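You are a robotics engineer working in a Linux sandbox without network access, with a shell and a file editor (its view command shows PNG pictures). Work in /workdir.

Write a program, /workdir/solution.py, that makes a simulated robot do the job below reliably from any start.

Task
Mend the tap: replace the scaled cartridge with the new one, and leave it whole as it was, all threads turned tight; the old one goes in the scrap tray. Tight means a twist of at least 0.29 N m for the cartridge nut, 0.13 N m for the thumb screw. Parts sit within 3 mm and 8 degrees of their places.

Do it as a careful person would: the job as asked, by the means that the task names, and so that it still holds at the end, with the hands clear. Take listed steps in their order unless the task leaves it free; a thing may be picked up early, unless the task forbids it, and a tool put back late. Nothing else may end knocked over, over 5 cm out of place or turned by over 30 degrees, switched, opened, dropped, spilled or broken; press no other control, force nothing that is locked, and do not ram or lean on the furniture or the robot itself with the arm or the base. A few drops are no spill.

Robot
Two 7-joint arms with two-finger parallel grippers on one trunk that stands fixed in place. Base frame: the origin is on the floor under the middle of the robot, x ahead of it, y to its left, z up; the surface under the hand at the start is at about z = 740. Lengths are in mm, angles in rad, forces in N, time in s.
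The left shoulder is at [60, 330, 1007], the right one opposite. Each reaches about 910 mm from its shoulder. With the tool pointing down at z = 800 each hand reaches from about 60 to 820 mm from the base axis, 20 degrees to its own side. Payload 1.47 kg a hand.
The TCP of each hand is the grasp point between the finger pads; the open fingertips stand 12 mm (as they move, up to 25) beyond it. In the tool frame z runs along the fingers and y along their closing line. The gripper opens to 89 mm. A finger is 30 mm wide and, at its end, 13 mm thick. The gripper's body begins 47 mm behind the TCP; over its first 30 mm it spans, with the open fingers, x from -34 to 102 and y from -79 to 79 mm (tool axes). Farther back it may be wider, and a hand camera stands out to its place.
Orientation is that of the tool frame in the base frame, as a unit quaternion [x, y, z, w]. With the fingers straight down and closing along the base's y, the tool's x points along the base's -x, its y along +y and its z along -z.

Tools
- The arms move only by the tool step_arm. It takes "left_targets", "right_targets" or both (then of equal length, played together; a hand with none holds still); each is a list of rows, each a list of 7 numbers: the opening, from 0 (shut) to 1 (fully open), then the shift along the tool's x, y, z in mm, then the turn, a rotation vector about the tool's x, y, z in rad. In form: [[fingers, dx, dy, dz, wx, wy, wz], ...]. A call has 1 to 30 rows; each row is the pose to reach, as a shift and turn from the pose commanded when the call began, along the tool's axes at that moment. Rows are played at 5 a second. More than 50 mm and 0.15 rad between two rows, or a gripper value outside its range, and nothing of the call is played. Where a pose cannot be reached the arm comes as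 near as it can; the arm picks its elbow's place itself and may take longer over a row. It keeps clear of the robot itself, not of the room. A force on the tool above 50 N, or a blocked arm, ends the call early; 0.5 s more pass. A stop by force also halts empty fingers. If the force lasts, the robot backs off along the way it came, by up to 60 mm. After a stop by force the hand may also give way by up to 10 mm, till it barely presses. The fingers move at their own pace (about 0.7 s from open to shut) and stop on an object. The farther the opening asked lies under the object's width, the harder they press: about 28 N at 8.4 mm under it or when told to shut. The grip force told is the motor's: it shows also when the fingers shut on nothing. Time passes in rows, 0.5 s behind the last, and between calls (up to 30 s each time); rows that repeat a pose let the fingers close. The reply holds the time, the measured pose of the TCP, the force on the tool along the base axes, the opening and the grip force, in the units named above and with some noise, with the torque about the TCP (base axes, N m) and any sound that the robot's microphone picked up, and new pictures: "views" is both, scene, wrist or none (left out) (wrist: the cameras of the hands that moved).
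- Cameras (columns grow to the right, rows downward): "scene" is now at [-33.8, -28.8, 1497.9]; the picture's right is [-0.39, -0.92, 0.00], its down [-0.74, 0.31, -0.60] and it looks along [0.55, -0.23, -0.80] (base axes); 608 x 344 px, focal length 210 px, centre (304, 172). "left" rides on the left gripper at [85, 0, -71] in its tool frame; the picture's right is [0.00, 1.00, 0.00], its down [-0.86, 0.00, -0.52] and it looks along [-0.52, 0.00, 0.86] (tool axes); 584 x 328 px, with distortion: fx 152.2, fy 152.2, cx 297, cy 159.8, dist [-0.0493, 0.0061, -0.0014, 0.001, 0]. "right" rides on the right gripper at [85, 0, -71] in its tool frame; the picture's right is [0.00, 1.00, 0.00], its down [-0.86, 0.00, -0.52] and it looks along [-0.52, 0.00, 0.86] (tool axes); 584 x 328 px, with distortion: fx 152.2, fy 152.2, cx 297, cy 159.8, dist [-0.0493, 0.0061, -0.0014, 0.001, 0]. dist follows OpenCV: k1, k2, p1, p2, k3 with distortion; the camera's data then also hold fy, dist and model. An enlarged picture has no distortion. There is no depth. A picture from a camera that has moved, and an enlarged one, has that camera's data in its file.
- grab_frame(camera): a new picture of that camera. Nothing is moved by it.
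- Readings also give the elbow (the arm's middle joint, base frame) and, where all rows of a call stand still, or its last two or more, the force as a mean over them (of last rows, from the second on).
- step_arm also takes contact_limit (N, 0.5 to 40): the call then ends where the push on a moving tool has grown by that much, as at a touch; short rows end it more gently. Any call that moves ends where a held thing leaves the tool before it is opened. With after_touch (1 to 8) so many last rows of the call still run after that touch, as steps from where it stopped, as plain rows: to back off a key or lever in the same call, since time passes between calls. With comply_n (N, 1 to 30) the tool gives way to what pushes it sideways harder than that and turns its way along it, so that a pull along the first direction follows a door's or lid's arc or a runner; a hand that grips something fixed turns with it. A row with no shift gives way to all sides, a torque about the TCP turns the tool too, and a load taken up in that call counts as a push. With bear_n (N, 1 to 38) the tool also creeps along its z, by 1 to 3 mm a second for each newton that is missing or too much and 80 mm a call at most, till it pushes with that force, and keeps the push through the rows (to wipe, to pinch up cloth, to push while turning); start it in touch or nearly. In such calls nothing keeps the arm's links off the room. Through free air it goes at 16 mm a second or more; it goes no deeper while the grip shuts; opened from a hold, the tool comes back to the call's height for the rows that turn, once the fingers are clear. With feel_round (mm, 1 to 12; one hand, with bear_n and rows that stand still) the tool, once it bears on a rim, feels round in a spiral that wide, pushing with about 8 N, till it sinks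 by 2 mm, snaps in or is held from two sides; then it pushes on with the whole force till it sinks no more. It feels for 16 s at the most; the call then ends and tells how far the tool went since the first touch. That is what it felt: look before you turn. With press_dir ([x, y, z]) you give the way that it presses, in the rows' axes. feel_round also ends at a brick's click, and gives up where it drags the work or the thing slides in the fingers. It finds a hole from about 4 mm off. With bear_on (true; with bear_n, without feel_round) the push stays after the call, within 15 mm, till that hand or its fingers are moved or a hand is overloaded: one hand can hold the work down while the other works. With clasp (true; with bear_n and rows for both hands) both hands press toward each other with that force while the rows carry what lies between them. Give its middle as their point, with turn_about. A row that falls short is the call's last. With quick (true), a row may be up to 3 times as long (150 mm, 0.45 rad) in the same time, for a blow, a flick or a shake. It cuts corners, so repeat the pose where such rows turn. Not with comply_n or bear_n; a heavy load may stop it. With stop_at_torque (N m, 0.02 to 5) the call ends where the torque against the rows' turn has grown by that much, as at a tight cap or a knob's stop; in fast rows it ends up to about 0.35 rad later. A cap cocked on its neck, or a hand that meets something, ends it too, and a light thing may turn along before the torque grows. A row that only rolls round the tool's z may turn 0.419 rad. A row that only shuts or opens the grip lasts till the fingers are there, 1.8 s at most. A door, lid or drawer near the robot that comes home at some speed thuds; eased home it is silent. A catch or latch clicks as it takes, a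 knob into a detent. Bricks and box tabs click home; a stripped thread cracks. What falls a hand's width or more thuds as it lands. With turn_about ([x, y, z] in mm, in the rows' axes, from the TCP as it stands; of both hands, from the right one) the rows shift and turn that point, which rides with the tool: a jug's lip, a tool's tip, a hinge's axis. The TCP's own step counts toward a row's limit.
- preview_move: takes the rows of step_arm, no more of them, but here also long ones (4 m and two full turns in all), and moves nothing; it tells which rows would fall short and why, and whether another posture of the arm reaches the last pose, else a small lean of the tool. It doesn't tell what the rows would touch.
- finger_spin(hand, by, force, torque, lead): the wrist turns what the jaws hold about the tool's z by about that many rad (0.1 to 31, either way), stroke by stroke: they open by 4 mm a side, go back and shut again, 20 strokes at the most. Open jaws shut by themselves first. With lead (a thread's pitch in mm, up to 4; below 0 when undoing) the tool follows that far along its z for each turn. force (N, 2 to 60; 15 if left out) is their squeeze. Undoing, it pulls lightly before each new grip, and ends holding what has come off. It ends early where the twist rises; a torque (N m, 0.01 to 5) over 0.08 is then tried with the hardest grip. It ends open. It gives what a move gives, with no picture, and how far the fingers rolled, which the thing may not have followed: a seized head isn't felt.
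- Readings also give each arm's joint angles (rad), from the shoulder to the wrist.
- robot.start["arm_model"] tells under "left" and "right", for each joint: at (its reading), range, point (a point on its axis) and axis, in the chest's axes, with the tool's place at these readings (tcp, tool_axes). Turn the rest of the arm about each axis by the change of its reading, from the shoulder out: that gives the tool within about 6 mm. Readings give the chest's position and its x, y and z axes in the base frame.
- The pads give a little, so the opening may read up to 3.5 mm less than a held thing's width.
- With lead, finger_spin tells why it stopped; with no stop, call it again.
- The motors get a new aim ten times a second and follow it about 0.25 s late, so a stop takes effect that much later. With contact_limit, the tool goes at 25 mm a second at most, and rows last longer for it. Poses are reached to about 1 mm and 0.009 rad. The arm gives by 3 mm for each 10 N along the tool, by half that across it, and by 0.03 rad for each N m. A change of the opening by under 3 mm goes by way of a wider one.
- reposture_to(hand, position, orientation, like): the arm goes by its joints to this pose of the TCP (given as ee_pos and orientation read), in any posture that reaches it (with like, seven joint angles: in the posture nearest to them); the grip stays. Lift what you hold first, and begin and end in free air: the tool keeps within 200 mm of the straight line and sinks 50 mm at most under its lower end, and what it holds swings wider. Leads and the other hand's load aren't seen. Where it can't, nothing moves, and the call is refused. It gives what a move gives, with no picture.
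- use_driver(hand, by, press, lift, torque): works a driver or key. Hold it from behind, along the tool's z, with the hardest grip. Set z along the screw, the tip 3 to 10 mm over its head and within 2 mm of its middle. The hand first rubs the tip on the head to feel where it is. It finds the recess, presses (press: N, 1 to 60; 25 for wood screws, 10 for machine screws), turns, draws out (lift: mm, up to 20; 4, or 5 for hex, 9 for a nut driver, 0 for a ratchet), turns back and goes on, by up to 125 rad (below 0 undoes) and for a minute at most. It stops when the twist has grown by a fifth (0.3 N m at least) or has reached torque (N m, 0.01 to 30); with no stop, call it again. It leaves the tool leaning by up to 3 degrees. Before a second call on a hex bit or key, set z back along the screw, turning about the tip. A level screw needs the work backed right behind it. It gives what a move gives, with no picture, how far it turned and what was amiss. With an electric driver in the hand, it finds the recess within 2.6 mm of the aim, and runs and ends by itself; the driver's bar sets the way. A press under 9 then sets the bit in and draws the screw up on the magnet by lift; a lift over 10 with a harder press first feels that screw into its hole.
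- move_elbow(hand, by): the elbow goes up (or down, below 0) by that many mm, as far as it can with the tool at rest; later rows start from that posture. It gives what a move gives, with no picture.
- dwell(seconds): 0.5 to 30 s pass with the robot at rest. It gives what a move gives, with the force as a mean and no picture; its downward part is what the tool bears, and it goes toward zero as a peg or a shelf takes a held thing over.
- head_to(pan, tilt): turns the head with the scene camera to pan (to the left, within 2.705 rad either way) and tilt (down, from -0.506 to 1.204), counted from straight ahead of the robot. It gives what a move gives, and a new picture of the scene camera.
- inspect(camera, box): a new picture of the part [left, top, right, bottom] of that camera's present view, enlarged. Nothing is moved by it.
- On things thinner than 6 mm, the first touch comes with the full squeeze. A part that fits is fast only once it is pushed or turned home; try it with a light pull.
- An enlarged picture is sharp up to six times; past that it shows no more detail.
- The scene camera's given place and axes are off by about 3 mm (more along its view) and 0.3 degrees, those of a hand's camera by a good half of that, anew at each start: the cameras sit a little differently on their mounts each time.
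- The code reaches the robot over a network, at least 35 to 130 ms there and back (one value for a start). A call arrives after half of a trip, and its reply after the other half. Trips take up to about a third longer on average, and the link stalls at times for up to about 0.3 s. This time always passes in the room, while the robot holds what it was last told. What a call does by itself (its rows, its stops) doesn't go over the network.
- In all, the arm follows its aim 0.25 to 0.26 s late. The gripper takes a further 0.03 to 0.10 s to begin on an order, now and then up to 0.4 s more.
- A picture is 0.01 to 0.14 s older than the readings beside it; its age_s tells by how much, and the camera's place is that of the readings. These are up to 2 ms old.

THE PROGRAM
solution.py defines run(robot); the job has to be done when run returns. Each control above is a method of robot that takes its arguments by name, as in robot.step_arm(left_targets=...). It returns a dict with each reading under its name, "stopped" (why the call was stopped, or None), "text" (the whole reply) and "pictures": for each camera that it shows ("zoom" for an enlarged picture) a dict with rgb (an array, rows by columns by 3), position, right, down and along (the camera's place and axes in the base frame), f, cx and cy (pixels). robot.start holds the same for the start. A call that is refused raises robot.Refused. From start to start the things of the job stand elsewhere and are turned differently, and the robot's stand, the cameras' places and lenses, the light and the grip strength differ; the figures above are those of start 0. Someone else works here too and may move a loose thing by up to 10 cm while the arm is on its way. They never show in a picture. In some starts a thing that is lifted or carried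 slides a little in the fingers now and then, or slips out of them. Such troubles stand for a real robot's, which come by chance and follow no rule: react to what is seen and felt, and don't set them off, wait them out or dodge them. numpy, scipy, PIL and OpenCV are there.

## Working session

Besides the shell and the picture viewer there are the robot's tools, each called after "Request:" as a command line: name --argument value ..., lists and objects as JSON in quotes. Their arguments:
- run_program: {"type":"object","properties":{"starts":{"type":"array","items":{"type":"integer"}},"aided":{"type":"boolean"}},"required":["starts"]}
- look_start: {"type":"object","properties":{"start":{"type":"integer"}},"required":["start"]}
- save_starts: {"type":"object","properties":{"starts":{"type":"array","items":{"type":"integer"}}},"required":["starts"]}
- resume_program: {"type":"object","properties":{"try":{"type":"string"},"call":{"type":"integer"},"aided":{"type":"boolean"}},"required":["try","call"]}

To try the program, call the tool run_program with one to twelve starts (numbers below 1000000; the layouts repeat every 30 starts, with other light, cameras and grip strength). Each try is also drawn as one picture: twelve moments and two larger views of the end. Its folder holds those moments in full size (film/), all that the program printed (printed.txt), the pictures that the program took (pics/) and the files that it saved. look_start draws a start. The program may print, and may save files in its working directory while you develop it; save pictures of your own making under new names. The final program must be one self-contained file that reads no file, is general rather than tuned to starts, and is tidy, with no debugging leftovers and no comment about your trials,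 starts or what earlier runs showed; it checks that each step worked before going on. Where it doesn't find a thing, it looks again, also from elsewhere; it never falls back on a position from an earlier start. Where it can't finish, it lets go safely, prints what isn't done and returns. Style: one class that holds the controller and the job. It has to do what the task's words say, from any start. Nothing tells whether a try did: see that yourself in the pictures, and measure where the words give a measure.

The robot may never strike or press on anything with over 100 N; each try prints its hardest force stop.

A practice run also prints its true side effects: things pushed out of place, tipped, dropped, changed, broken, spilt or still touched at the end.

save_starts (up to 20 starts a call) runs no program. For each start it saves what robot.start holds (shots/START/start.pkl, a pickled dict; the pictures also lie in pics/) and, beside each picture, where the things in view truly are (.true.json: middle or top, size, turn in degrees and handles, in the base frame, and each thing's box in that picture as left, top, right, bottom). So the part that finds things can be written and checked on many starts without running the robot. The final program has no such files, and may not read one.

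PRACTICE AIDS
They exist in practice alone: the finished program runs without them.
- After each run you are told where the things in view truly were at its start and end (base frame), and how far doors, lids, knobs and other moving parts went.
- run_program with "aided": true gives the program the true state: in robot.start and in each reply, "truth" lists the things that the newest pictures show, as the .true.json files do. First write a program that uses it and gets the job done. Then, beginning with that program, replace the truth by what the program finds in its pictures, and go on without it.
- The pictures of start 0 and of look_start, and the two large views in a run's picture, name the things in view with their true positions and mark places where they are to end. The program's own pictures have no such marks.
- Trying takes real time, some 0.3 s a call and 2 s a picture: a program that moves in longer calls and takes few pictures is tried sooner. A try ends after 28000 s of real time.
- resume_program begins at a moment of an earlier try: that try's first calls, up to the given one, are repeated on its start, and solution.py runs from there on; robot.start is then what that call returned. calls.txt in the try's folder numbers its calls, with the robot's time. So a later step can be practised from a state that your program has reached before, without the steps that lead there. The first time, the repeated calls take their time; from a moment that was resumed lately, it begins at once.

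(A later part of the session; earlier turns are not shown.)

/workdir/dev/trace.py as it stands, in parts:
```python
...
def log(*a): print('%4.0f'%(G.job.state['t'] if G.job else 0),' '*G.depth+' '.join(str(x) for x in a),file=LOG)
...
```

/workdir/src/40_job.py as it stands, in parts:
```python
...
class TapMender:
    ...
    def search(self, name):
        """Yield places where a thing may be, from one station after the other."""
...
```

```bash
cd /workdir; cat > dev/t36.py <<'E'
import glob,re,collections,sys,numpy as np
res=collections.defaultdict(list)
for d in sorted(sum((glob.glob(f'/workdir/runs/{r}_start*') for r in sys.argv[1:]),[])):
    L=open(d+'/log.txt').read().split('\n')
    for i,l in enumerate(L):
        if '< in_hand' in l:
            ms=[re.search(r'spot (\w+) \[(v\d+)\] \d+ \[\(.*\) (\S+)\] ERR\[(.*?)\] tilt (\d+)/(\d+)',x) for x in L[i-2:i]]
            if not all(ms): continue
            e=[np.array(m[4].split(),float) for m in ms]; s=[float(m[3]) for m in ms]; k=int(s[1]>s[0]+0.08)
            res[ms[0][1]].append((np.hypot(*e[k][:2]),k,s,e,d[-14:].split('/')[-1],ms[0][2],[(m[5],m[6]) for m in ms]))
for n,l in res.items():
    print(n,len(l),'slid chosen',sum(x[1] for x in l),'lateral',np.percentile([x[0] for x in l],[50,90,100]).round(1))
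    for x in l:
        if x[1] or x[0]>1.5: print('   %.1f'%x[0],*x[1:])
E
python3 dev/t36.py 029 030 031 | sed -e 's/array//g' -e 's/  */ /g' -e "s/'//g" | cut -c1-150; for r in 029_start1037 029_start1005 031_start84; do awk '/> unscrew/{f=1; print} /> lift/{f=0} f&&/ \. /{print}' runs/$r/log.txt | grep -E "unscrew| \. +(16|15|3) " | sed -e 's/  */ /g' -e 's/t0.* F/F/' | cut -c1-110; done
```

```text
screw 85 slid chosen 5 lateral [0.7 1.1 1.5]
 0.7 1 [0.64, 0.74] [([-0.3, -0. , -0.1]), ([-0.7, -0.1, 0. ])] 030_start62 v35 [(91, 91), (94, 91)]
 0.5 1 [0.6, 0.69] [([-0.5, -0.2, 0.5]), ([-0.2, -0.5, 0.3])] 030_start63 v41 [(147, 146), (150, 146)]
 0.8 1 [0.26, 0.83] [([0.8, 0.3, 2.6]), ([-0.1, 0.8, 1.4])] 030_start66 v27 [(0, 0), (0, 0)]
 0.5 1 [0.52, 0.86] [([0.3, 0.9, 2.2]), ([0.1, 0.5, 1.2])] 031_start77 v45 [(0, 0), (0, 0)]
 0.7 1 [0.21, 0.86] [([-0.4, 0.7, 4.7]), ([ 0.7, -0. , 0.4])] 031_start79 v27 [(2, 0), (0, 0)]
lever 59 slid chosen 11 lateral [ 0.8 2. 10.7]
 0.4 1 [0.55, 0.64] [([-0.1, -0.2, -1.3]), ([ 0.3, -0.3, -1. ])] 030_start61 v166 [(0, 1), (0, 1)]
 10.7 1 [0.22, 0.33] [([ 0.2, 0. , -0.2]), ([10.5, -2. , -5.9])] 030_start62 v147 [(78, 78), (55, 78)]
 1.9 1 [0.33, 0.74] [([-3.1, -0.5, 0.4]), ([ 1.6, -1.1, -5.2])] 030_start62 v214 [(57, 52), (54, 52)]
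 2.3 0 [0.24, 0.32] [([-0.1, 2.3, 1.3]), ([ 1.2, -3.6, -0.1])] 030_start64 v38 [(75, 107), (53, 107)]
 6.6 1 [0.21, 0.38] [([-0.3, -1.3, -0.9]), ([ 6.2, -2.3, -12.1])] 030_start65 v47 [(71, 70), (50, 70)]
 1.7 0 [0.61, 0.64] [([ 1.7, 0.3, -0.1]), ([ 2.3, 0.3, -1.1])] 030_start65 v85 [(0, 1), (0, 1)]
 1.3 1 [0.58, 0.69] [([ 0.8, -0.8, 0.2]), ([-1. , -0.8, -1.2])] 030_start69 v98 [(1, 2), (0, 2)]
 1.1 1 [0.58, 0.7] [([ 1.4, -1. , -3.1]), ([0.6, 0.9, 3.1])] 030_start70 v46 [(179, 177), (173, 177)]
 6.3 1 [0.22, 0.43] [([-1.3, -0.2, 0.4]), ([ 6.2, -1.1, -10.4])] 030_start70 v50 [(72, 71), (50, 71)]
 2.5 0 [0.57, 0.62] [([ 2.5, 0.2, -1.4]), ([ 0.2, -0.1, 2. ])] 031_start76 v90 [(0, 2), (2, 2)]
 0.5 1 [0.53, 0.69] [([0.7, 0.1, 3.7]), ([-0.5, 0. , 2.4])] 031_start78 v42 [(177, 172), (174, 172)]
 1.5 1 [0.49, 0.62] [([-0.7, 0.1, -0.4]), ([ 0.6, 1.4, -4.2])] 031_start78 v46 [(71, 70), (71, 70)]
 1.5 1 [0.4, 0.67] [([-0.4, -0.1, 4.6]), ([ 1.5, -0.2, -0.7])] 031_start82 v29 [(1, 6), (6, 6)]
 1.6 1 [0.47, 0.64] [([ 0.2, -0.1, 0.1]), ([ 0.4, -1.5, -2.3])] 031_start82 v89 [(71, 71), (71, 71)]
 2.2 0 [0.57, 0.63] [([ 2.1, 0.8, -1.7]), ([-0.6, 0.5, 2.3])] 031_start82 v92 [(0, 1), (2, 1)]
dome 56 slid chosen 8 lateral [0.6 1.1 1.8]
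 0.6 1 [0.28, 0.66] [([-2. , 0.3, 4.2]), ([-0.5, 0.4, 0.7])] 029_start1001 v32 [(1, 0), (0, 0)]
 0.7 1 [0.26, 0.68] [([-0.9, -0.5, 8.8]), ([-0.5, -0.5, 0.5])] 029_start1005 v52 [(0, 0), (0, 0)]
 0.8 1 [0.11, 0.53] [([-1.2, 0.5, 15.7]), ([-0. , 0.8, 0.8])] 029_start50 v39 [(0, 2), (1, 2)]
 1.8 1 [0.28, 0.68] [([-2.2, -0.2, 15.6]), ([-1.8, -0.2, 1.9])] 030_start66 v163 [(0, 0), (0, 0)]
 0.6 1 [0.16, 0.59] [([ 0.7, -0.1, 12.8]), ([ 0.6, -0.1, 1. ])] 030_start67 v46 [(0, 1), (0, 1)]
 1.5 0 [0.62, 0.63] [([1.5, 0.1, 2.1]), ([1.6, 0.1, 2.2])] 030_start68 v45 [(0, 0), (0, 0)]
 0.4 1 [0.48, 0.59] [([-0.3, 0.3, 0.2]), ([ -0.3, -0.3, -10.4])] 030_start71 v43 [(89, 91), (81, 91)]
 0.6 1 [0.33, 0.68] [([ 1.2, 1. , -1.4]), ([0.1, 0.6, 0.5])] 031_start73 v92 [(0, 1), (0, 1)]
 0.6 1 [0.42, 0.6] [([0.3, 0.2, 0.7]), ([-0.4, -0.4, 1.8])] 031_start77 v67 [(1, 3), (2, 3)]
nut 54 slid chosen 8 lateral [0.5 1. 1.6]
 0.5 1 [0.37, 0.78] [([0.4, 1.8, 4.2]), ([ 0.5, -0. , 1.1])] 029_start1001 v60 [(1, 0), (0, 0)]
 0.1 1 [0.17, 0.78] [([-0.3, -2. , 7.6]), ([ 0.1, -0. , -0. ])] 029_start1005 v38 [(0, 1), (0, 1)]
 1.3 1 [0.44, 0.77] [([-0.8, 2.4, 3.5]), ([-0.1, 1.3, 1.7])] 030_start66 v50 [(2, 1), (0, 1)]
 1.6 1 [0.43, 0.77] [([0. , 1.4, 1.4]), ([0.2, 1.6, 2. ])] 030_start66 v142 [(3, 9), (9, 9)]
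 0.2 1 [0.24, 0.82] [([ 0.2, -0.1, 2.8]), ([-0.1, -0.2, -0. ])] 030_start69 v58 [(0, 0), (0, 0)]
 0.4 1 [0.19, 0.79] [([0.5, 0.3, 2.9]), ([ 0.4, -0.2, -0.1])] 031_start73 v48 [(1, 0), (0, 0)]
 0.8 1 [0.1, 0.8] [([-1.5, -6.2, 3.2]), ([-0.5, 0.6, 0.7])] 031_start77 v74 [(0, 0), (0, 0)]
 0.7 1 [0.23, 0.82] [([-0.1, -0.4, 2.3]), ([-0.1, -0.7, -0.2])] 031_start84 v48 [(0, 0), (0, 0)]
old 30 slid chosen 2 lateral [1.4 3. 3.4]
 1.7 1 [0.61, 0.75] [([-0.5, 0.4, 0.7]), ([ 1.4, -0.9, -2.9])] 029_start1001 v41 [(0, 0), (0, 0)]
 3.1 0 [0.54, 0.6] [([3.1, 0.5, 0.3]), ([3.1, 1. , 0.7])] 030_start62 v99 [(0, 0), (0, 0)]
 1.5 0 [0.59, 0.61] [([-1.4, 0.6, 0.7]), ([-1.7, 1. , -0.6])] 030_start66 v55 [(0, 0), (4, 0)]
 1.5 0 [0.66, 0.67] [([-0.2, -1.5, -0.6]), ([-3.6, -0.6, -1. ])] 030_start67 v68 [(91, 92), (95, 92)]
 1.9 0 [0.47, 0.5] [([1.9, 0.3, 0.4]), ([2.7, 1.6, 0.2])] 030_start68 v69 [(0, 0), (5, 0)]
 3.1 0 [0.53, 0.54] [([ 2.9, 1.1, -0.2]), ([ 1.8, 0.3, -1.9])] 030_start69 v70 [(0, 0), (0, 0)]
 2.7 0 [0.6, 0.61] [([ 2.6, 0.6, -0.4]), ([ 2.6, 0.8, -0.2])] 031_start73 v54 [(0, 0), (0, 0)]
 3.4 0 [0.59, 0.63] [([ 3.4, 0.2, -1.2]), ([ 2.8, 0.8, -2.1])] 031_start74 v50 [(0, 0), (5, 0)]
 2.4 0 [0.52, 0.53] [([2.2, 0.9, 0.4]), ([ 1.6, -0.2, 2.6])] 031_start77 v96 [(0, 0), (5, 0)]
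 2.5 0 [0.56, 0.58] [([2.1, 1.4, 0. ]), ([2.9, 2.4, 1.5])] 031_start78 v80 [(0, 0), (1, 0)]
 2.9 0 [0.52, 0.57] [([ 2.9, 0.5, -1. ]), ([ 3.9, 1.4, -1.2])] 031_start80 v81 [(0, 0), (4, 0)]
 2.2 1 [0.62, 0.73] [([ 3.1, -0.8, -0.3]), ([ 2.2, 0.4, -0.9])] 031_start82 v59 [(0, 0), (5, 0)]
 2.7 0 [0.56, 0.58] [([ 2.6, 0.7, -1.1]), ([ 3.1, 1.1, -2.3])] 031_start84 v54 [(0, 0), (5, 0)]
new 72 slid chosen 15 lateral [0.9 2. 3.1]
 3.1 1 [0.53, 0.63] [([2.1, 1.7, 2.9]), ([ 2.7, 1.6, -0.1])] 029_start1001 v53 [(0, 2), (1, 2)]
 1.2 1 [0.6, 0.74] [([0.5, 0.2, 0.5]), ([1.2, 0.3, 1.2])] 029_start1007 v23 [(91, 89), (92, 89)]
 1.6 0 [0.67, 0.58] [([ 1.3, -1. , -0.5]), ([ 1.6, -0.5, -1.7])] 029_start1007 v27 [(0, 0), (0, 0)]
 2.0 0 [0.61, 0.6] [([ 0.3, -2. , -0.8]), ([ 0.2, -1.4, 1.5])] 029_start1044 v26 [(0, 2), (1, 2)]
 0.8 1 [0.46, 0.57] [([-0.5, -0.1, 3.7]), ([-0.8, -0.1, 0.6])] 029_start29 v43 [(1, 0), (0, 0)]
 0.4 1 [0.52, 0.66] [([-0.2, -0.3, 2.3]), ([-0.4, 0.2, 0.9])] 029_start50 v23 [(92, 90), (95, 90)]
 1.6 0 [0.73, 0.74] [([ 0.2, 1.6, -0.3]), ([ 0.3, 1.6, -0.6])] 030_start62 v109 [(91, 88), (92, 88)]
 1.9 0 [0.61, 0.56] [([-1.2, -1.5, -2.3]), ([-0.7, -1.3, -1.4])] 030_start62 v113 [(0, 1), (0, 1)]
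 0.5 1 [0.54, 0.64] [([ 0.6, -0.6, 2.8]), ([-0.5, -0.2, 0.7])] 030_start65 v76 [(0, 0), (0, 0)]
 1.7 1 [0.53, 0.62] [([-2.4, 0.2, -0.3]), ([-1.7, 0.3, -0.7])] 030_start72 v63 [(0, 0), (4, 0)]
 1.8 0 [0.54, 0.58] [([-1.8, 0.2, 1.8]), ([-1.7, 0.2, -1. ])] 031_start73 v59 [(0, 0), (5, 0)]
 1.8 0 [0.56, 0.57] [([-1.8, -0.1, 1.2]), ([-1.7, -0.1, -1.5])] 031_start73 v63 [(0, 1), (6, 1)]
 1.6 1 [0.43, 0.81] [([-0.2, 2.1, -0.4]), ([-0.4, 1.5, 1.2])] 031_start75 v31 [(90, 91), (93, 91)]
 0.8 1 [0.62, 0.77] [([-0.5, -0.7, -1.4]), ([ 0.8, -0.1, 1. ])] 031_start77 v34 [(90, 91), (95, 91)]
 2.5 0 [0.53, 0.57] [([-2.4, -0.5, -0.6]), ([ 1.6, -0.5, -3.1])] 031_start78 v91 [(0, 0), (0, 0)]
 2.7 0 [0.56, 0.39] [([ 1.2, -2.4, -0.9]), ([ 2.1, -2.2, -4.2])] 031_start84 v29 [(0, 2), (1, 2)]
 1.9 1 [0.43, 0.54] [([-1. , 0.4, 2.4]), ([ 1.8, 0.5, -4.3])] 031_start84 v57 [(0, 0), (0, 0)]
 2.6 1 [0.46, 0.55] [([ 0.2, -0.1, -0.6]), ([ 2.6, -0. , -4.2])] 031_start84 v61 [(0, 4), (4, 4)]
 2.5 1 [0.48, 0.57] [([-0.3, 0.4, 1.6]), ([ 2.4, 0.5, -3.6])] 031_start84 v65 [(0, 4), (4, 4)]
 1.7 1 [0.47, 0.57] [([-2.2, 0.5, 1.3]), ([ 1.6, 0.5, -4.5])] 031_start84 v69 [(1, 3), (3, 3)]
 2.0 1 [0.46, 0.55] [([-1.6, -0.1, -0. ]), ([ 2. , 0. , -4.1])] 031_start84 v73 [(0, 4), (4, 4)]
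 1.7 1 [0.46, 0.56] [([ 0.5, -0.2, -0.7]), ([ 1.7, 0. , -3.5])] 031_start84 v77 [(0, 4), (4, 4)]
 1.8 1 [0.46, 0.56] [([-1.3, 0.4, 1. ]), ([ 1.8, 0.4, -4.2])] 031_start84 v87 [(0, 4), (4, 4)]
 2.1 0 [0.47, 0.53] [([-2.1, 0.2, 1.9]), ([ 1.6, 0.3, -3.7])] 031_start84 v91 [(1, 3), (3, 3)]
 2.1 0 [0.49, 0.57] [([-2.1, -0.1, 1.7]), ([ 1.7, 0.1, -3.7])] 031_start84 v92 [(0, 1), (2, 1)]
 157 > unscrew l screw 0.05
 163 . 3 l [547.3 50.1 908.8] F [-0.6, -0.3, 0.1] Mz 0.0 w 33.7 0.1 
 168 . 16 l [547. 49.9 909.4] F [0.5, -0.3, -6.2] Mz -0.02 w 21.4 28.2 
 175 . 15 l [547.6 50. 910.5] F [-0.8, 0.3, 0.0] Mz 0.05 w 31.4 0.0 
 180 . 16 l [547.5 49.9 911.2] F [0.4, -0.1, -3.5] Mz 0.02 w 21.8 27.8 
 185 . 15 l [547. 50.6 909.8] F [-0.7, -0.2, -1.1] Mz 0.0 w 31.8 0.2 
 190 . 16 l [546.9 50.5 911.5] F [-3.9, 2.7, -3.6] Mz 0.02 w 22.0 27.5 
 196 . 15 l [546.9 49.5 910.8] F [-0.6, 0.4, -0.2] Mz -0.02 w 31.9 0.0 
 201 . 16 l [547.3 49.7 912. ] F [4.6, 0.5, -5.3] Mz 0.01 w 21.7 28.2 
 206 . 15 l [547.8 50.4 912. ] F [0.2, -0.1, -0.2] Mz 0.01 w 31.9 0.1 
 211 . 16 l [547.9 49.5 916. ] F [-0.1, -2.0, -0.4] Mz 0.05 w 22.1 28.1 
 212 . 3 l [547.2 49.6 918.1] F [1.0, -1.9, 0.1] Mz -0.01 w 22.1 27.5 
 285 > unscrew l nut 0.14
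 295 . 16 l [547. 50.2 861. ] F [-1.5, -1.1, -5.7] Mz 0.09 w 44.7 27.4 
 305 . 15 l [547.5 49.8 861.6] F [5.4, 0.4, -4.8] Mz -0.06 w 45.2 27.5 
 315 . 15 l [546.9 50.4 863.3] F [-2.4, 4.2, -4.9] Mz -0.01 w 45.5 27.9 
 327 . 15 l [547.5 49.8 866.4] F [-1.0, 0.5, -0.1] Mz -0.02 w 45.5 28.3 
 328 . 3 l [547.3 49.6 869.4] F [-1.1, 0.6, -0.4] Mz -0.04 w 45.5 27.5 
 129 > unscrew l screw 0.04
 134 . 3 l [496.9 50.3 910. ] F [-0.2, 0.4, 0.2] Mz 0.0 w 34.3 0.1 
 139 . 16 l [497. 50.2 910.5] F [1.2, -0.7, -5.3] Mz -0.01 w 21.8 28.2 
 144 . 15 l [496.6 51.4 909.7] F [1.2, -0.2, 0.0] Mz 0.01 w 31.8 0.1 
 149 . 16 l [496.8 50.8 910.5] F [0.2, 1.6, -4.3] Mz 0.0 w 21.8 27.7 
 155 . 15 l [496.5 50.5 909.9] F [0.5, -0.9, -0.2] Mz -0.03 w 31.6 0.0 
 160 . 16 l [496.8 50.5 910.6] F [0.8, 1.4, -5.7] Mz 0.04 w 21.9 28.1 
 165 . 15 l [496.9 50.4 911. ] F [0.6, 0.1, 0.2] Mz 0.03 w 31.5 0.2 
 170 . 16 l [496.7 50.6 911.8] F [4.7, -2.9, -3.3] Mz 0.02 w 21.9 27.7 
 175 . 15 l [497.5 50.7 912.7] F [0.0, 0.3, -0.4] Mz -0.01 w 31.8 0.0 
 180 . 16 l [497. 50.2 914.8] F [0.7, -1.3, -0.4] Mz -0.02 w 22.2 28.5 
 181 . 3 l [497.1 50. 918. ] F [-0.6, -0.6, -0.7] Mz -0.01 w 22.2 27.5 
 255 > unscrew l nut 0.16
 266 . 16 l [497.7 49.6 860.2] F [2.5, -2.4, -7.3] Mz 0.05 w 45.6 27.9 
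 276 . 15 l [497.3 49.8 862. ] F [2.5, 0.3, -8.4] Mz -0.03 w 45.4 27.9 
 286 . 15 l [496.8 50.4 862.3] F [2.9, 2.6, -8.8] Mz 0.01 w 44.9 27.5 
 297 . 15 l [496.5 49.8 866.4] F [0.4, -0.2, -1.1] Mz -0.02 w 45.8 27.0 
 298 . 3 l [496.8 50.4 870. ] F [0.8, 1.2, 0.1] Mz 0.02 w 45.8 28.1 
 172 > unscrew l screw -0.07
 177 . 3 l [497.6 50. 908.2] F [-1.2, -0.5, 1.4] Mz 0.02 w 33.7 0.2 
 182 . 16 l [497.3 49.9 909.1] F [0.5, -1.5, -7.6] Mz 0.04 w 22.1 27.4 
 189 . 15 l [497.4 49.8 908.9] F [0.5, 0.3, 0.2] Mz -0.01 w 32.1 0.0 
 194 . 16 l [497.2 49.5 909.7] F [0.4, -1.7, -6.3] Mz 0.02 w 22.0 28.5 
 199 . 15 l [496.8 49.8 909.2] F [-0.7, 0.6, -0.6] Mz -0.02 w 31.5 0.0 
 204 . 16 l [497.2 50.1 910.9] F [0.3, -1.0, -5.8] Mz 0.03 w 22.3 27.4 
 210 . 15 l [497.8 49.9 910.4] F [1.1, 0.7, -0.5] Mz -0.01 w 31.5 0.1 
 215 . 16 l [496.9 49.9 911.2] F [-0.4, -1.0, -5.4] Mz 0.01 w 22.0 28.1 
 220 . 15 l [497.1 50.4 911.5] F [0.4, 0.4, -0.1] Mz 0.01 w 31.4 0.0 
 225 . 16 l [497.7 49.8 913.9] F [0.2, -0.6, 0.6] Mz -0.01 w 21.8 27.6 
 226 . 3 l [497.5 50.1 917.5] F [-0.3, 0.1, -0.4] Mz -0.01 w 21.8 27.8 
 296 > unscrew l nut 0.02
 306 . 16 l [497.1 50. 860.6] F [-0.7, 0.0, -6.3] Mz -0.04 w 44.8 27.2 
 316 . 15 l [496.8 50.1 861.4] F [1.8, 1.9, -6.3] Mz 0.07 w 44.6 27.4 
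 327 . 15 l [496.9 50.2 862.8] F [-0.4, -0.8, -5.1] Mz -0.06 w 45.2 28.1 
 338 . 15 l [497. 49.7 866.1] F [-0.9, 0.6, -1.2] Mz 0.02 w 45.2 27.5 
 339 . 3 l [496.8 49.7 868.9] F [0.8, 0.0, -0.4] Mz -0.01 w 45.2 27.9 
 367 > unscrew l nut 3.87
 376 . 3 l [496.9 49.6 863. ] F [0.3, -0.1, 0.4] Mz 0.0 w 56.7 0.0 
 382 . 16 l [494.9 48.7 865.4] F [-4.9, 1.3, -1.3] Mz -0.29 w 44.7 26.4 
 383 . 3 l [496.4 48.9 869.7] F [-2.6, 0.0, -1.0] Mz -0.02 w 44.7 26.3 
```

```bash
cd /workdir && wc -l src/*.py && cat dev/build.sh && cat src/40_job.py | sed -n 1,420p
```

```text
  127 src/10_head.py
  181 src/20_shapes.py
  369 src/30_vision.py
 1071 src/40_job.py
 1748 total
#!/bin/bash
# build.sh [final | experiment files...]
cd /workdir
if [ "$1" = final ]; then cat src/*.py > solution.py; else cat src/*.py dev/trace.py "$@" > solution.py; fi
python3 -c "import ast;ast.parse(open('solution.py').read())" && wc -l solution.py
# ---------------------------------------------------------------- the job

def part(label, seat, width, tips, waist, entry, loose=0.0, pitch=0.0, tight=0.0, angles=None):
    """What the hands need to know of a part.

    seat: its height over the table when home; tips, waist: how far over its underside the fingertips
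    end when it stands, and where they take it when it lies; entry, loose: how far over its seat it
    meets a narrow fit, and is let go; angles: where the camera may be, counted from its key or arm.
    """
    return SimpleNamespace(label=label, seat=seat, width=width, tips=tips, waist=waist, entry=entry,
                           loose=loose, pitch=pitch, tight=tight, angles=angles)


KEYED = (0, 0.3, -0.25, 0.6, PI, PI + 0.35, PI - 0.35, PI + 0.7, PI - 0.7)
ALL_ROUND = tuple(sorted(np.arange(-11, 13) * PI / 12, key=abs))
PARTS = {
    "screw": part("thumb screw", 129.0, 22.0, 15.0, 18.5, 13.0, loose=3.2, pitch=0.8, tight=0.13),
    "lever": part("lever", 125.0, 39.0, 2.5, 8.5, 16.0, angles=(0, 0.3, -0.25, PI, PI + 0.3, PI - 0.3)),
    "dome": part("cover dome", 88.0, 50.0, 8.0, 21.0, 26.0, loose=10.0, angles=ALL_ROUND),
    "nut": part("cartridge nut", 92.0, 45.0, 3.5, 14.0, 16.0, loose=4.6, pitch=1.5, tight=0.29),
    "old": part("old cartridge", 75.0, 34.0, 28.0, 26.0, 26.0),
    "new": part("new cartridge", 75.0, 34.0, 23.0, 26.0, 26.0, loose=3.0, angles=KEYED),
}
COLOURS = {"new": "blue", "tray": "red", "board": "wood"}
SIDES = {"left": 1, "right": -1}
WRIST = np.array([0.0, 0.0, -247.0])
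FOREARM = grid_on((-40, -55, -65), (300, 55, -20), 22)
ROLL_LIMIT = 2.8
LONGEST_STRETCH = 647.0
CONVINCING, SURE = 0.33, 0.39
STEEPEST = 1.12
PAD_POINTS = [(x, depth) for x in (0, 3, -3, 5.5, -5.5, 8, 11) for depth in (13, 10, 7, 5, 3.5)]


def angle_in(grasp):
    """The angle between a held part's axis and the back of the hand."""
    return lean((grasp[0], -grasp[1]))


def tool_at_rest(name, grasp, point, yaw, slant):
    """The pose of the tool that rests a part on a point, with its axis leaning by slant."""
    axes = turn_z(yaw) @ FINGERS_DOWN
    tilt = tilt_to(axes @ grasp[1][:, 2])
    axes = turn(-tilt * (1 - slant / max(np.linalg.norm(tilt), 1e-9))) @ axes
    return chain(resting(name, point, axes @ grasp[1]), inverse(grasp))


def overhang(name, grasp, slant):
    """How far over a surface a part has to be let go for the hand to stay clear of that surface."""
    tool = tool_at_rest(name, grasp, np.zeros(3), 0.0, slant)
    return max(0.0, 1.5 - place(tool, hand_points(round(PARTS[name].width)))[:, 2].min())


class TapMender:
    def __init__(self, robot):
        self.robot, self.state = robot, dict(robot.start)
        self.aims, self.openings, self.lenses, self.mounts, self.shoulders = {}, {}, {}, {}, {}
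        for self.hand in SIDES:
            picture, tool = robot.start["pictures"][self.hand], self.tool()
            self.aims[self.hand], self.openings[self.hand] = self.stance(), FULL_OPENING
            lens = self.lenses[self.hand] = lens_of(picture)
            lens.camera = chain(inverse(tool), (picture["position"], camera_axes(picture)))
            lens.balance = balance_of(picture)
            self.mounts[self.hand] = np.r_[lens.camera[0], 0, 0, 0]
            self.shoulders[self.hand] = np.add(self.state["chest position"], np.dot(
                robot.start["arm_model"][self.hand]["point"][0], self.state["chest axes"]))
        self.trust = dict.fromkeys(SIDES, 1)
        self.table = 740.0
        self.poses, self.last_seen, self.fallen = {}, {}, set()
        self.stations, self.references = [], []
        self.grid = self.mat = self.on_table = None
        self.held = self.grasp = None
        self.misses, self.dice = 0, np.random.default_rng(0)

    # ------------------------------------------------------------ the arms

    def call(self, control, **arguments):
        reply = getattr(self.robot, control)(**arguments)
        self.state.update(reply)
        return reply

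    def reading(self, name):
        return self.state[f"{self.hand}_{name}"]

    def tool(self):
        return np.array(self.reading("ee_pos"), float), Rotation.from_quat(self.reading("orientation")).as_matrix()

    def stance(self):
        """The measured stance; the last joint tells in which turn its yaw lies."""
        tool = self.tool()
        roll = SIDES[self.hand] * (PI + self.reading("joint angles")[6])
        return stance_of(tool, bearing(tool[0] - self.reading("elbow")) + roll)

    def middle_yaw(self, point):
        return bearing(point - self.shoulders[self.hand]) + SIDES[self.hand] * PI

    def stance_for(self, pose):
        return stance_of(pose, self.middle_yaw(pose[0]))

    def stretch(self, pose):
        """How far the wrist is from the shoulder."""
        wrist = local(pose, self.shoulders[self.hand]) - WRIST
        return float(np.hypot(np.hypot(*wrist[:2]) - 76, wrist[2]))

    def reaches(self, pose):
        roll = self.stance_for(pose)[5] - self.middle_yaw(pose[0])
        return 130 < self.stretch(pose) < LONGEST_STRETCH and abs(roll) < ROLL_LIMIT - 0.04

    def within_reach(self, pose, lowest):
        while self.stretch(pose) > LONGEST_STRETCH and pose[0][2] > lowest + 2:
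            pose = raised(pose, -2)
        return pose

    def rows(self, stances):
        start = pose_of(self.aims[self.hand])
        return [[float(value) for value in (min(self.openings[self.hand] / FULL_OPENING, 1), *local(start, stance[:3]),
                                            *turn_of(start[1].T @ pose_of(stance)[1]))] for stance in stances]

    def follow(self, wanted, broke_off):
        """Keep track of the commanded stance, from which all rows count. The readings scatter about it."""
        aim, actual = wanted.copy(), self.stance()
        moved = np.linalg.norm(wanted[:3] - self.aims[self.hand][:3]) > 3
        actual[:3] -= np.multiply(self.reading("ft_force"), [0.15, 0.15, 0.3])
        if broke_off or np.linalg.norm(actual[:3] - aim[:3]) > 4:
            along = slice(0, 3) if apart(actual, aim) > 1.8 else slice(2, 3)
            aim[along], self.trust[self.hand] = actual[along], 1
        elif moved and np.linalg.norm(self.reading("ft_force")) < 2.5:
            self.trust[self.hand] = min(self.trust[self.hand] + 1, 4)
            aim += (self.stance() - aim) / self.trust[self.hand]
        if np.abs(actual[3:] - aim[3:]).max() > 0.03:
            aim[3:] = actual[3:]
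        self.aims[self.hand] = aim

    def play(self, stances, **guards):
        """Go through the stances. Tells whether a guard ended the move; any other stop is a failure."""
        for first in range(0, len(stances), 30):
            batch = stances[first:first + 30]
            stopped = self.call("step_arm", **{f"{self.hand}_targets": self.rows(batch)}, views="none", **guards)["stopped"]
            self.follow(batch[-1], stopped or "bear_n" in guards)
            if self.held and (self.reading("width") < 3 or "left the tool" in (stopped or "")):
                self.lose_part()
            if stopped and not guards:
                raise RuntimeError(f"the {self.hand} arm was stopped: {stopped}")
            if stopped:
                return True
            exact = (self.held or "contact_limit" in guards) and "bear_n" not in guards
            if exact and np.linalg.norm(self.tool()[0] - batch[-1][:3]) > 14:
                raise RuntimeError(f"the {self.hand} arm does not reach")
        return False

    def lose_part(self):
        name, self.held = self.held, None
        self.last_seen[name] = place(self.tool(), self.grasp[0])
        self.fallen.add(name)
        raise RuntimeError(f"the {PARTS[name].label} slipped out of the fingers")

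    def move(self, pose, stride=40, hold=0, **guards):
        stances = between(self.aims[self.hand], stance_of(pose, self.aims[self.hand][5]), stride)
        return self.play(stances + stances[-1:] * hold, **guards)

    def shift(self, up=0.0, roll=0.0, stride=40, hold=0, **guards):
        stances = between(self.aims[self.hand], self.aims[self.hand] + [0, 0, up, 0, 0, roll], stride)
        return self.play(stances + stances[-1:] * hold, **guards)

    def grip(self, opening):
        self.openings[self.hand] = min(opening, FULL_OPENING)
        self.shift()

    def gap(self, points, ignore=()):
        """How far points are from the known things. A part that is missing may stand high on the tap."""
        least = 60.0
        perched = [(SHAPES[name], raised(self.seat(name), 22)) for name in self.missing() if name not in ignore]
        for solid, pose in self.things(*ignore) + perched:
            near = points[np.linalg.norm(points - place(pose, solid.middle), axis=1) < solid.size + least]
            least = distance_to(solid, local(pose, near)).min(initial=least)
        return least

    def missing(self):
        return [name for name in PARTS if name in self.last_seen and name not in self.poses and name != self.held]

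    def forearm(self, tool):
        """Points on the forearm's underside, at the lowest that it may lie; none while the wrist is high."""
        wrist = place(tool, WRIST)
        toward = self.shoulders[self.hand] - wrist
        axes = turn_z(bearing(toward)) @ turn_y(-np.arcsin(toward[2] / np.linalg.norm(toward)))
        return place((wrist, axes), FOREARM if wrist[2] < self.table + 235 else FOREARM[:0])

    def clearance(self, tool, opening=None, ignore=(), empty=False):
        """How far the hand, and what it holds, is from the things and the table, where a missing part may stand."""
        points = hand_points(round(self.reading("width") if opening is None else opening))
        if self.held and not empty:
            points = np.concatenate([points, place(self.grasp, SHAPES[self.held].points[::2])])
        points = np.concatenate([place(tool, points), self.forearm(tool)])
        return min(self.gap(points, ignore), points[:, 2].min() - self.table - 75 * bool(self.missing()))

    def way_to(self, pose):
        """Stances that lead up, across and down to a pose, clear of what is in the way. A held part stays low."""
        def over(stance, height):
            return np.r_[self.within_reach((at(stance, height), pose_of(stance)[1]), stance[2])[0], stance[3:]]

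        def clear_height(one, other, least, margins):
            return next((height for margin in margins for height in np.arange(least, least + 200, 7)
                         if all(self.clearance(pose_of(stance), width) > margin
                                for stance in between(over(one, height), over(other, height), 15))), least + 200)

        width = self.reading("width") if self.held else self.openings[self.hand]
        start, goal = self.aims[self.hand].copy(), self.stance_for(pose)
        low, high = sorted((start, goal), key=lambda stance: stance[2])
        spare, rolled = 0.14 * apart(low, high) / 40 + 0.3, low.copy()
        rolled[5] = np.clip(np.clip(low[5], high[5] - spare, high[5] + spare),
                            *(self.middle_yaw(low[:3]) + np.array([-ROLL_LIMIT, ROLL_LIMIT])))
        hang = max(25.0, place(self.grasp, SHAPES[self.held].points)[:, 2].max()) + 55 if self.held else 115
        far = apart(low, high) > 50
        least = max(high[2], self.table + hang * far)
        rolling = clear_height(low, rolled, low[2] if self.held else least, [7])
        crossing = clear_height(rolled, high, max(rolling, least), [20, 7] if self.held and far else [7])
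        corners = [low, over(low, rolling), over(rolled, rolling), over(rolled, crossing), over(high, crossing), high]
        corners = corners if low is start else corners[::-1]
        return [stance for one, other in zip(corners, corners[1:]) if np.abs(one - other).max() > 0.01
                for stance in between(one, other, 30 if self.held else 45)] + [goal]

    def travel(self, pose, opening=None):
        if opening is not None:
            self.openings[self.hand] = min(opening, FULL_OPENING)
        twist = abs(self.reading("joint angles")[2])
        if twist > 2.4 and apart(self.tool()[0], pose[0]) > 50 if self.held else twist > 1.0:
            self.unwind()
        self.play(self.way_to(pose))

    def unwind(self):
        """Bring the arm back to its middle posture, high over the table, where the upper arm stands upright."""
        shoulder = self.shoulders[self.hand]
        direction = bearing(self.aims[self.hand][:3] - shoulder)
        point = at(shoulder + level(direction) * 430, self.table + 310)
        self.play(self.way_to((point, turn_z(self.middle_yaw(point)) @ FINGERS_DOWN)))
        self.call("move_elbow", hand=self.hand, by=300)
        with suppress(self.robot.Refused):
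            self.call("reposture_to", hand=self.hand, position=self.reading("ee_pos"),
                      orientation=self.reading("orientation"), like=[-SIDES[self.hand] * direction, 0, 0, 1.85, 0, 1.3, 0])
        self.follow(self.stance(), True)

    def use(self, hand):
        """Work with this hand from now on; the other one draws back to its own side."""
        if hand != self.hand:
            self.stand_by()
            self.hand = hand

    def stand_by(self):
        side = SIDES[self.hand]
        self.travel((at(self.shoulders[self.hand] + [270, side * 110, 0], self.table + 360),
                     turn_z(side * 0.95) @ FINGERS_DOWN), FULL_OPENING)

    # ------------------------------------------------------------ looking

    def things(self, *but):
        return [(SHAPES[name], pose) for name, pose in self.poses.items() if name not in but]

    def held_thing(self):
        return [(SHAPES[self.held], chain(self.tool(), self.grasp))] if self.held else []

    def picture(self, centre, half):
        """An enlarged view about a pixel of the hand's camera, half as many pixels to each side."""
        lens = self.lenses[self.hand]
        half = np.minimum(half * lens.size / lens.size[1], lens.size / 2)
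        centre = np.clip(centre, half, lens.size - half)
        reply = self.robot.inspect(camera=self.hand, box=[int(x) for x in (*(centre - half), *(centre + half))])
        return make_view(reply["pictures"]["zoom"], self.tool(), self.reading("width"), self.mounts[self.hand],
                         lens.balance)

    def look(self, point, radius):
        lens, point = self.lenses[self.hand], local(self.tool(), point)
        return self.picture(project(lens, point), max(radius / pixel_size(lens, point), 24))

    def overview(self, station):
        hand, position, yaw = station
        self.use(hand)
        self.travel(self.within_reach((position, turn_z(yaw) @ FINGERS_DOWN), self.table + 200),
                    None if self.held else FULL_OPENING)
        lens = self.lenses[hand]
        return self.picture(lens.centre - [0, 0.17 * lens.focal], 0.55 * lens.focal)

    def find_tap(self):
        """Find the tap roughly, by its plate, from above the table. A weak fit needs a second view that agrees."""
        fits = []
        for y in (60, -50, 240, 150):
            station = ("left", np.array([360.0, y, self.table + 410]), 0.0 if y < 200 else 0.4)
            view = self.overview(station)
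            poses = [(np.array([520.0, y - 60, self.table]), turn_z(PI + angle)) for angle in np.arange(-3, 4) * 0.15]
            shifts = level_grid(np.arange(-230, 231, 7), np.arange(-330, 331, 7)).reshape(-1, 3)
            pose, score = spot_standing(view, SHAPES["body"], poses, shifts, count=8)
            if score > 0.5 or any(apart(pose[0], other[0]) < 12 and min(score, its) > CONVINCING for other, its in fits):
                self.poses["body"] = pose
                self.poses.update({name: self.seat(name) for name in PARTS if name != "new"})
                self.stations, self.references = [station], [view]
                return
            fits.append((pose, score))
        raise RuntimeError("the tap was not found")

    def put_tap(self, pose):
        """Give the tap a new pose; the parts on it go along."""
        change = chain(pose, inverse(self.poses["body"]))
        self.poses.update({name: chain(change, its) for name, its in self.poses.items() if self.on_tap(its[0])})
        self.poses["body"], self.table = pose, pose[0][2]

    def watch_tap(self):
        """Look whether the tap still stands where it was measured, and measure it anew if it doesn't."""
        tap = self.poses["body"]
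        view = self.overview((self.hand, tap[0] + UP * 270, self.middle_yaw(tap[0])))
        pose, score = spot_standing(view, SHAPES["body"], [spun(tap, angle) for angle in np.arange(-3, 4) * 0.15],
                                    level_shifts(126, 6), count=4)
        if score > CONVINCING and np.abs(place(pose, BOLTS) - place(tap, BOLTS)).max() > 3:
            self.put_tap(pose)
            self.calibrate(self.hand, [(-2.0, 0), (0, 0), (2.0, 0)], (3, 3, 0.01, 0.03), 0.01)

    def seat(self, name):
        return raised(self.poses["body"], PARTS[name].seat)

    def calibrate(self, hand, looks, tap_doubt, mount_doubt):
        """Look at the tap from several sides and solve for its pose and for the camera's mount together.

        looks: (yaw from the wrist's middle, tilt toward the shoulder); tap_doubt: how far off the tap's
        x, y, z and yaw may be; mount_doubt: how far off the camera's place may be.
        """
        self.use(hand)
        tap, given, views = self.poses["body"], self.mounts[hand], []
        top = place(self.seat("screw"), UP * 25)
        for roll, tilt in looks:
            up = np.cos(tilt) * UP + np.sin(tilt) * level(bearing(self.shoulders[hand] - top))
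            axes = turn(tilt_to(up)) @ turn_z(self.middle_yaw(top) + roll) @ FINGERS_DOWN
            self.travel((top + 42 * up, axes), FULL_OPENING)
            views.append(self.look(top - UP * 60, 105))

        def unpack(x):
            for view in views:
                remount(view, given + x[:6])
            return tap[0] + x[6:9], turn_z(x[9]) @ tap[1]

        def misfit(x):
            pose = unpack(x)
            return np.concatenate([(project(view, place(pose, points)) - pixels).ravel() * weight
                                   for view, points, pixels, weight in marks] + [x / spread])

        spread, x = np.r_[np.repeat([mount_doubt, mount_doubt / 500], 3), tap_doubt], np.zeros(10)
        features = [("body", BOLTS, 1.0)]
        if "screw" in self.poses and self.on_tap(self.poses["screw"][0]):
            features.append(("screw", UP[None] * 24, 2.5))
        for reach in (18, 3, 1):
            self.put_tap(unpack(x))
            marks = []
            for view in views:
                for name, points, weight in features:
                    pose, score = spot([view], SHAPES[name], [self.poses[name]], level_shifts(reach, 1),
                                       (3, 3, 0, 0, 0, 0.03 * (name == "body")), self.things(name, "old"))
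                    points = points[in_sight(view, place(pose, points), self.things(name))]
                    if score > CONVINCING and len(points):
                        marks.append((view, local(self.poses["body"], place(self.poses[name], points)),
                                      project(view, place(pose, points)), weight))
            if len(marks) <= len(views) * len(features) / 2:
                raise RuntimeError("the tap could not be measured")
            x = least_squares(misfit, x, x_scale=spread, loss="soft_l1").x
        self.put_tap(unpack(x))
        self.mounts[hand] = given + x[:6]
        for station, view in zip(self.stations, self.references):
            if station[0] == hand:
                remount(view, self.mounts[hand])

    def note_station(self, hand, ahead, aside, height, yaw):
        self.stations.append((hand, self.poses["body"][0] + [ahead, aside, height], yaw))
        self.references.append(self.overview(self.stations[-1]))

    def survey(self):
        """Find the tap and what stands about it, and keep pictures of the table to compare with later."""
        self.poses.clear()
        for hand in ("left", "right"):
            self.hand = hand
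            self.stand_by()
            self.call("move_elbow", hand=hand, by=300)
        self.hand = "left"
        self.find_tap()
        self.find_leaflet()
        self.calibrate("left", [(-2.4, 0), (-1.3, 0.35), (0, 0), (1.3, 0.35), (2.0, 0)], (10, 10, 10, 0.1), 2)
        self.note_station("left", -20, 20, 300, PI)
        self.note_station("left", -130, 300, 380, 0.75)
        self.calibrate("right", [(2.2, 0), (0.6, 0), (-1.0, 0)], (0.1, 0.1, 0.1, 0.001), 2)
        self.note_station("right", -130, -230, 380, -0.6)
        tap = self.poses["body"][0]
        self.grid = level_grid(tap[0] + np.arange(-330, 261, 3), tap[1] + np.arange(-540, 721, 3), self.table)
        self.mat = np.max([seen_from_above(view, colour_map(view, "green"), self.grid) for view in self.references], 0) > 0.5
        corners = cv2.findNonZero(cv2.erode(self.mat.astype(np.uint8), np.ones((7, 7))))
        self.on_table = cv2.fillConvexPoly(np.zeros(self.mat.shape, np.float32), cv2.convexHull(corners), 1.0)
        for name in ("tray", "board"):
            guesses = [fit for view in self.references for fit in self.candidates(name, view)]
            if guesses:
                self.poses[name] = max(guesses, key=lambda fit: fit[1])[0]

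    def find_leaflet(self):
        poses = [chain(self.poses["body"], (np.array([-140.0, -30, 0]), turn_z(angle) @ turn_y(-LEAFLET_LEAN)))
                 for angle in np.arange(-4, 5) * 0.05]
        shifts = level_grid(np.arange(-80, 81, 6), np.arange(-170, 171, 6)).reshape(-1, 3)
        pose, score = spot_standing(self.references[0], SHAPES["leaflet"], poses, shifts, self.things())
        if score > CONVINCING:
            self.poses["leaflet"] = pose

    def floors_near(self, name, point):
        """The heights at which a thing may rest near a point."""
        if name not in PARTS:
            return {self.table}
        if self.on_tap(point):
            return {self.seat(name)[0][2] + height for height in (PARTS[name].loose / 2, PARTS[name].entry)}
        floors = np.full(6, self.table)
        for other, (low, high), top in (("board", BOARD, 14.0), ("body", PLATE, PLATE[1][2]), ("tray", TRAY, 4.0)):
            if other in self.poses:
                around = local(self.poses[other], [point + level(angle) * 20 for angle in range(6)])[:, :2]
                floors[np.all((around > low[:2]) & (around < high[:2]), axis=1)] += top
        return set(floors)

    def rests_near(self, name, view, point, reach):
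        """The best fit of a thing that rests, any way up, near where the view shows a point."""
        solid, eye, poses = SHAPES[name], view.camera[0], []
        for floor in self.floors_near(name, point):
```

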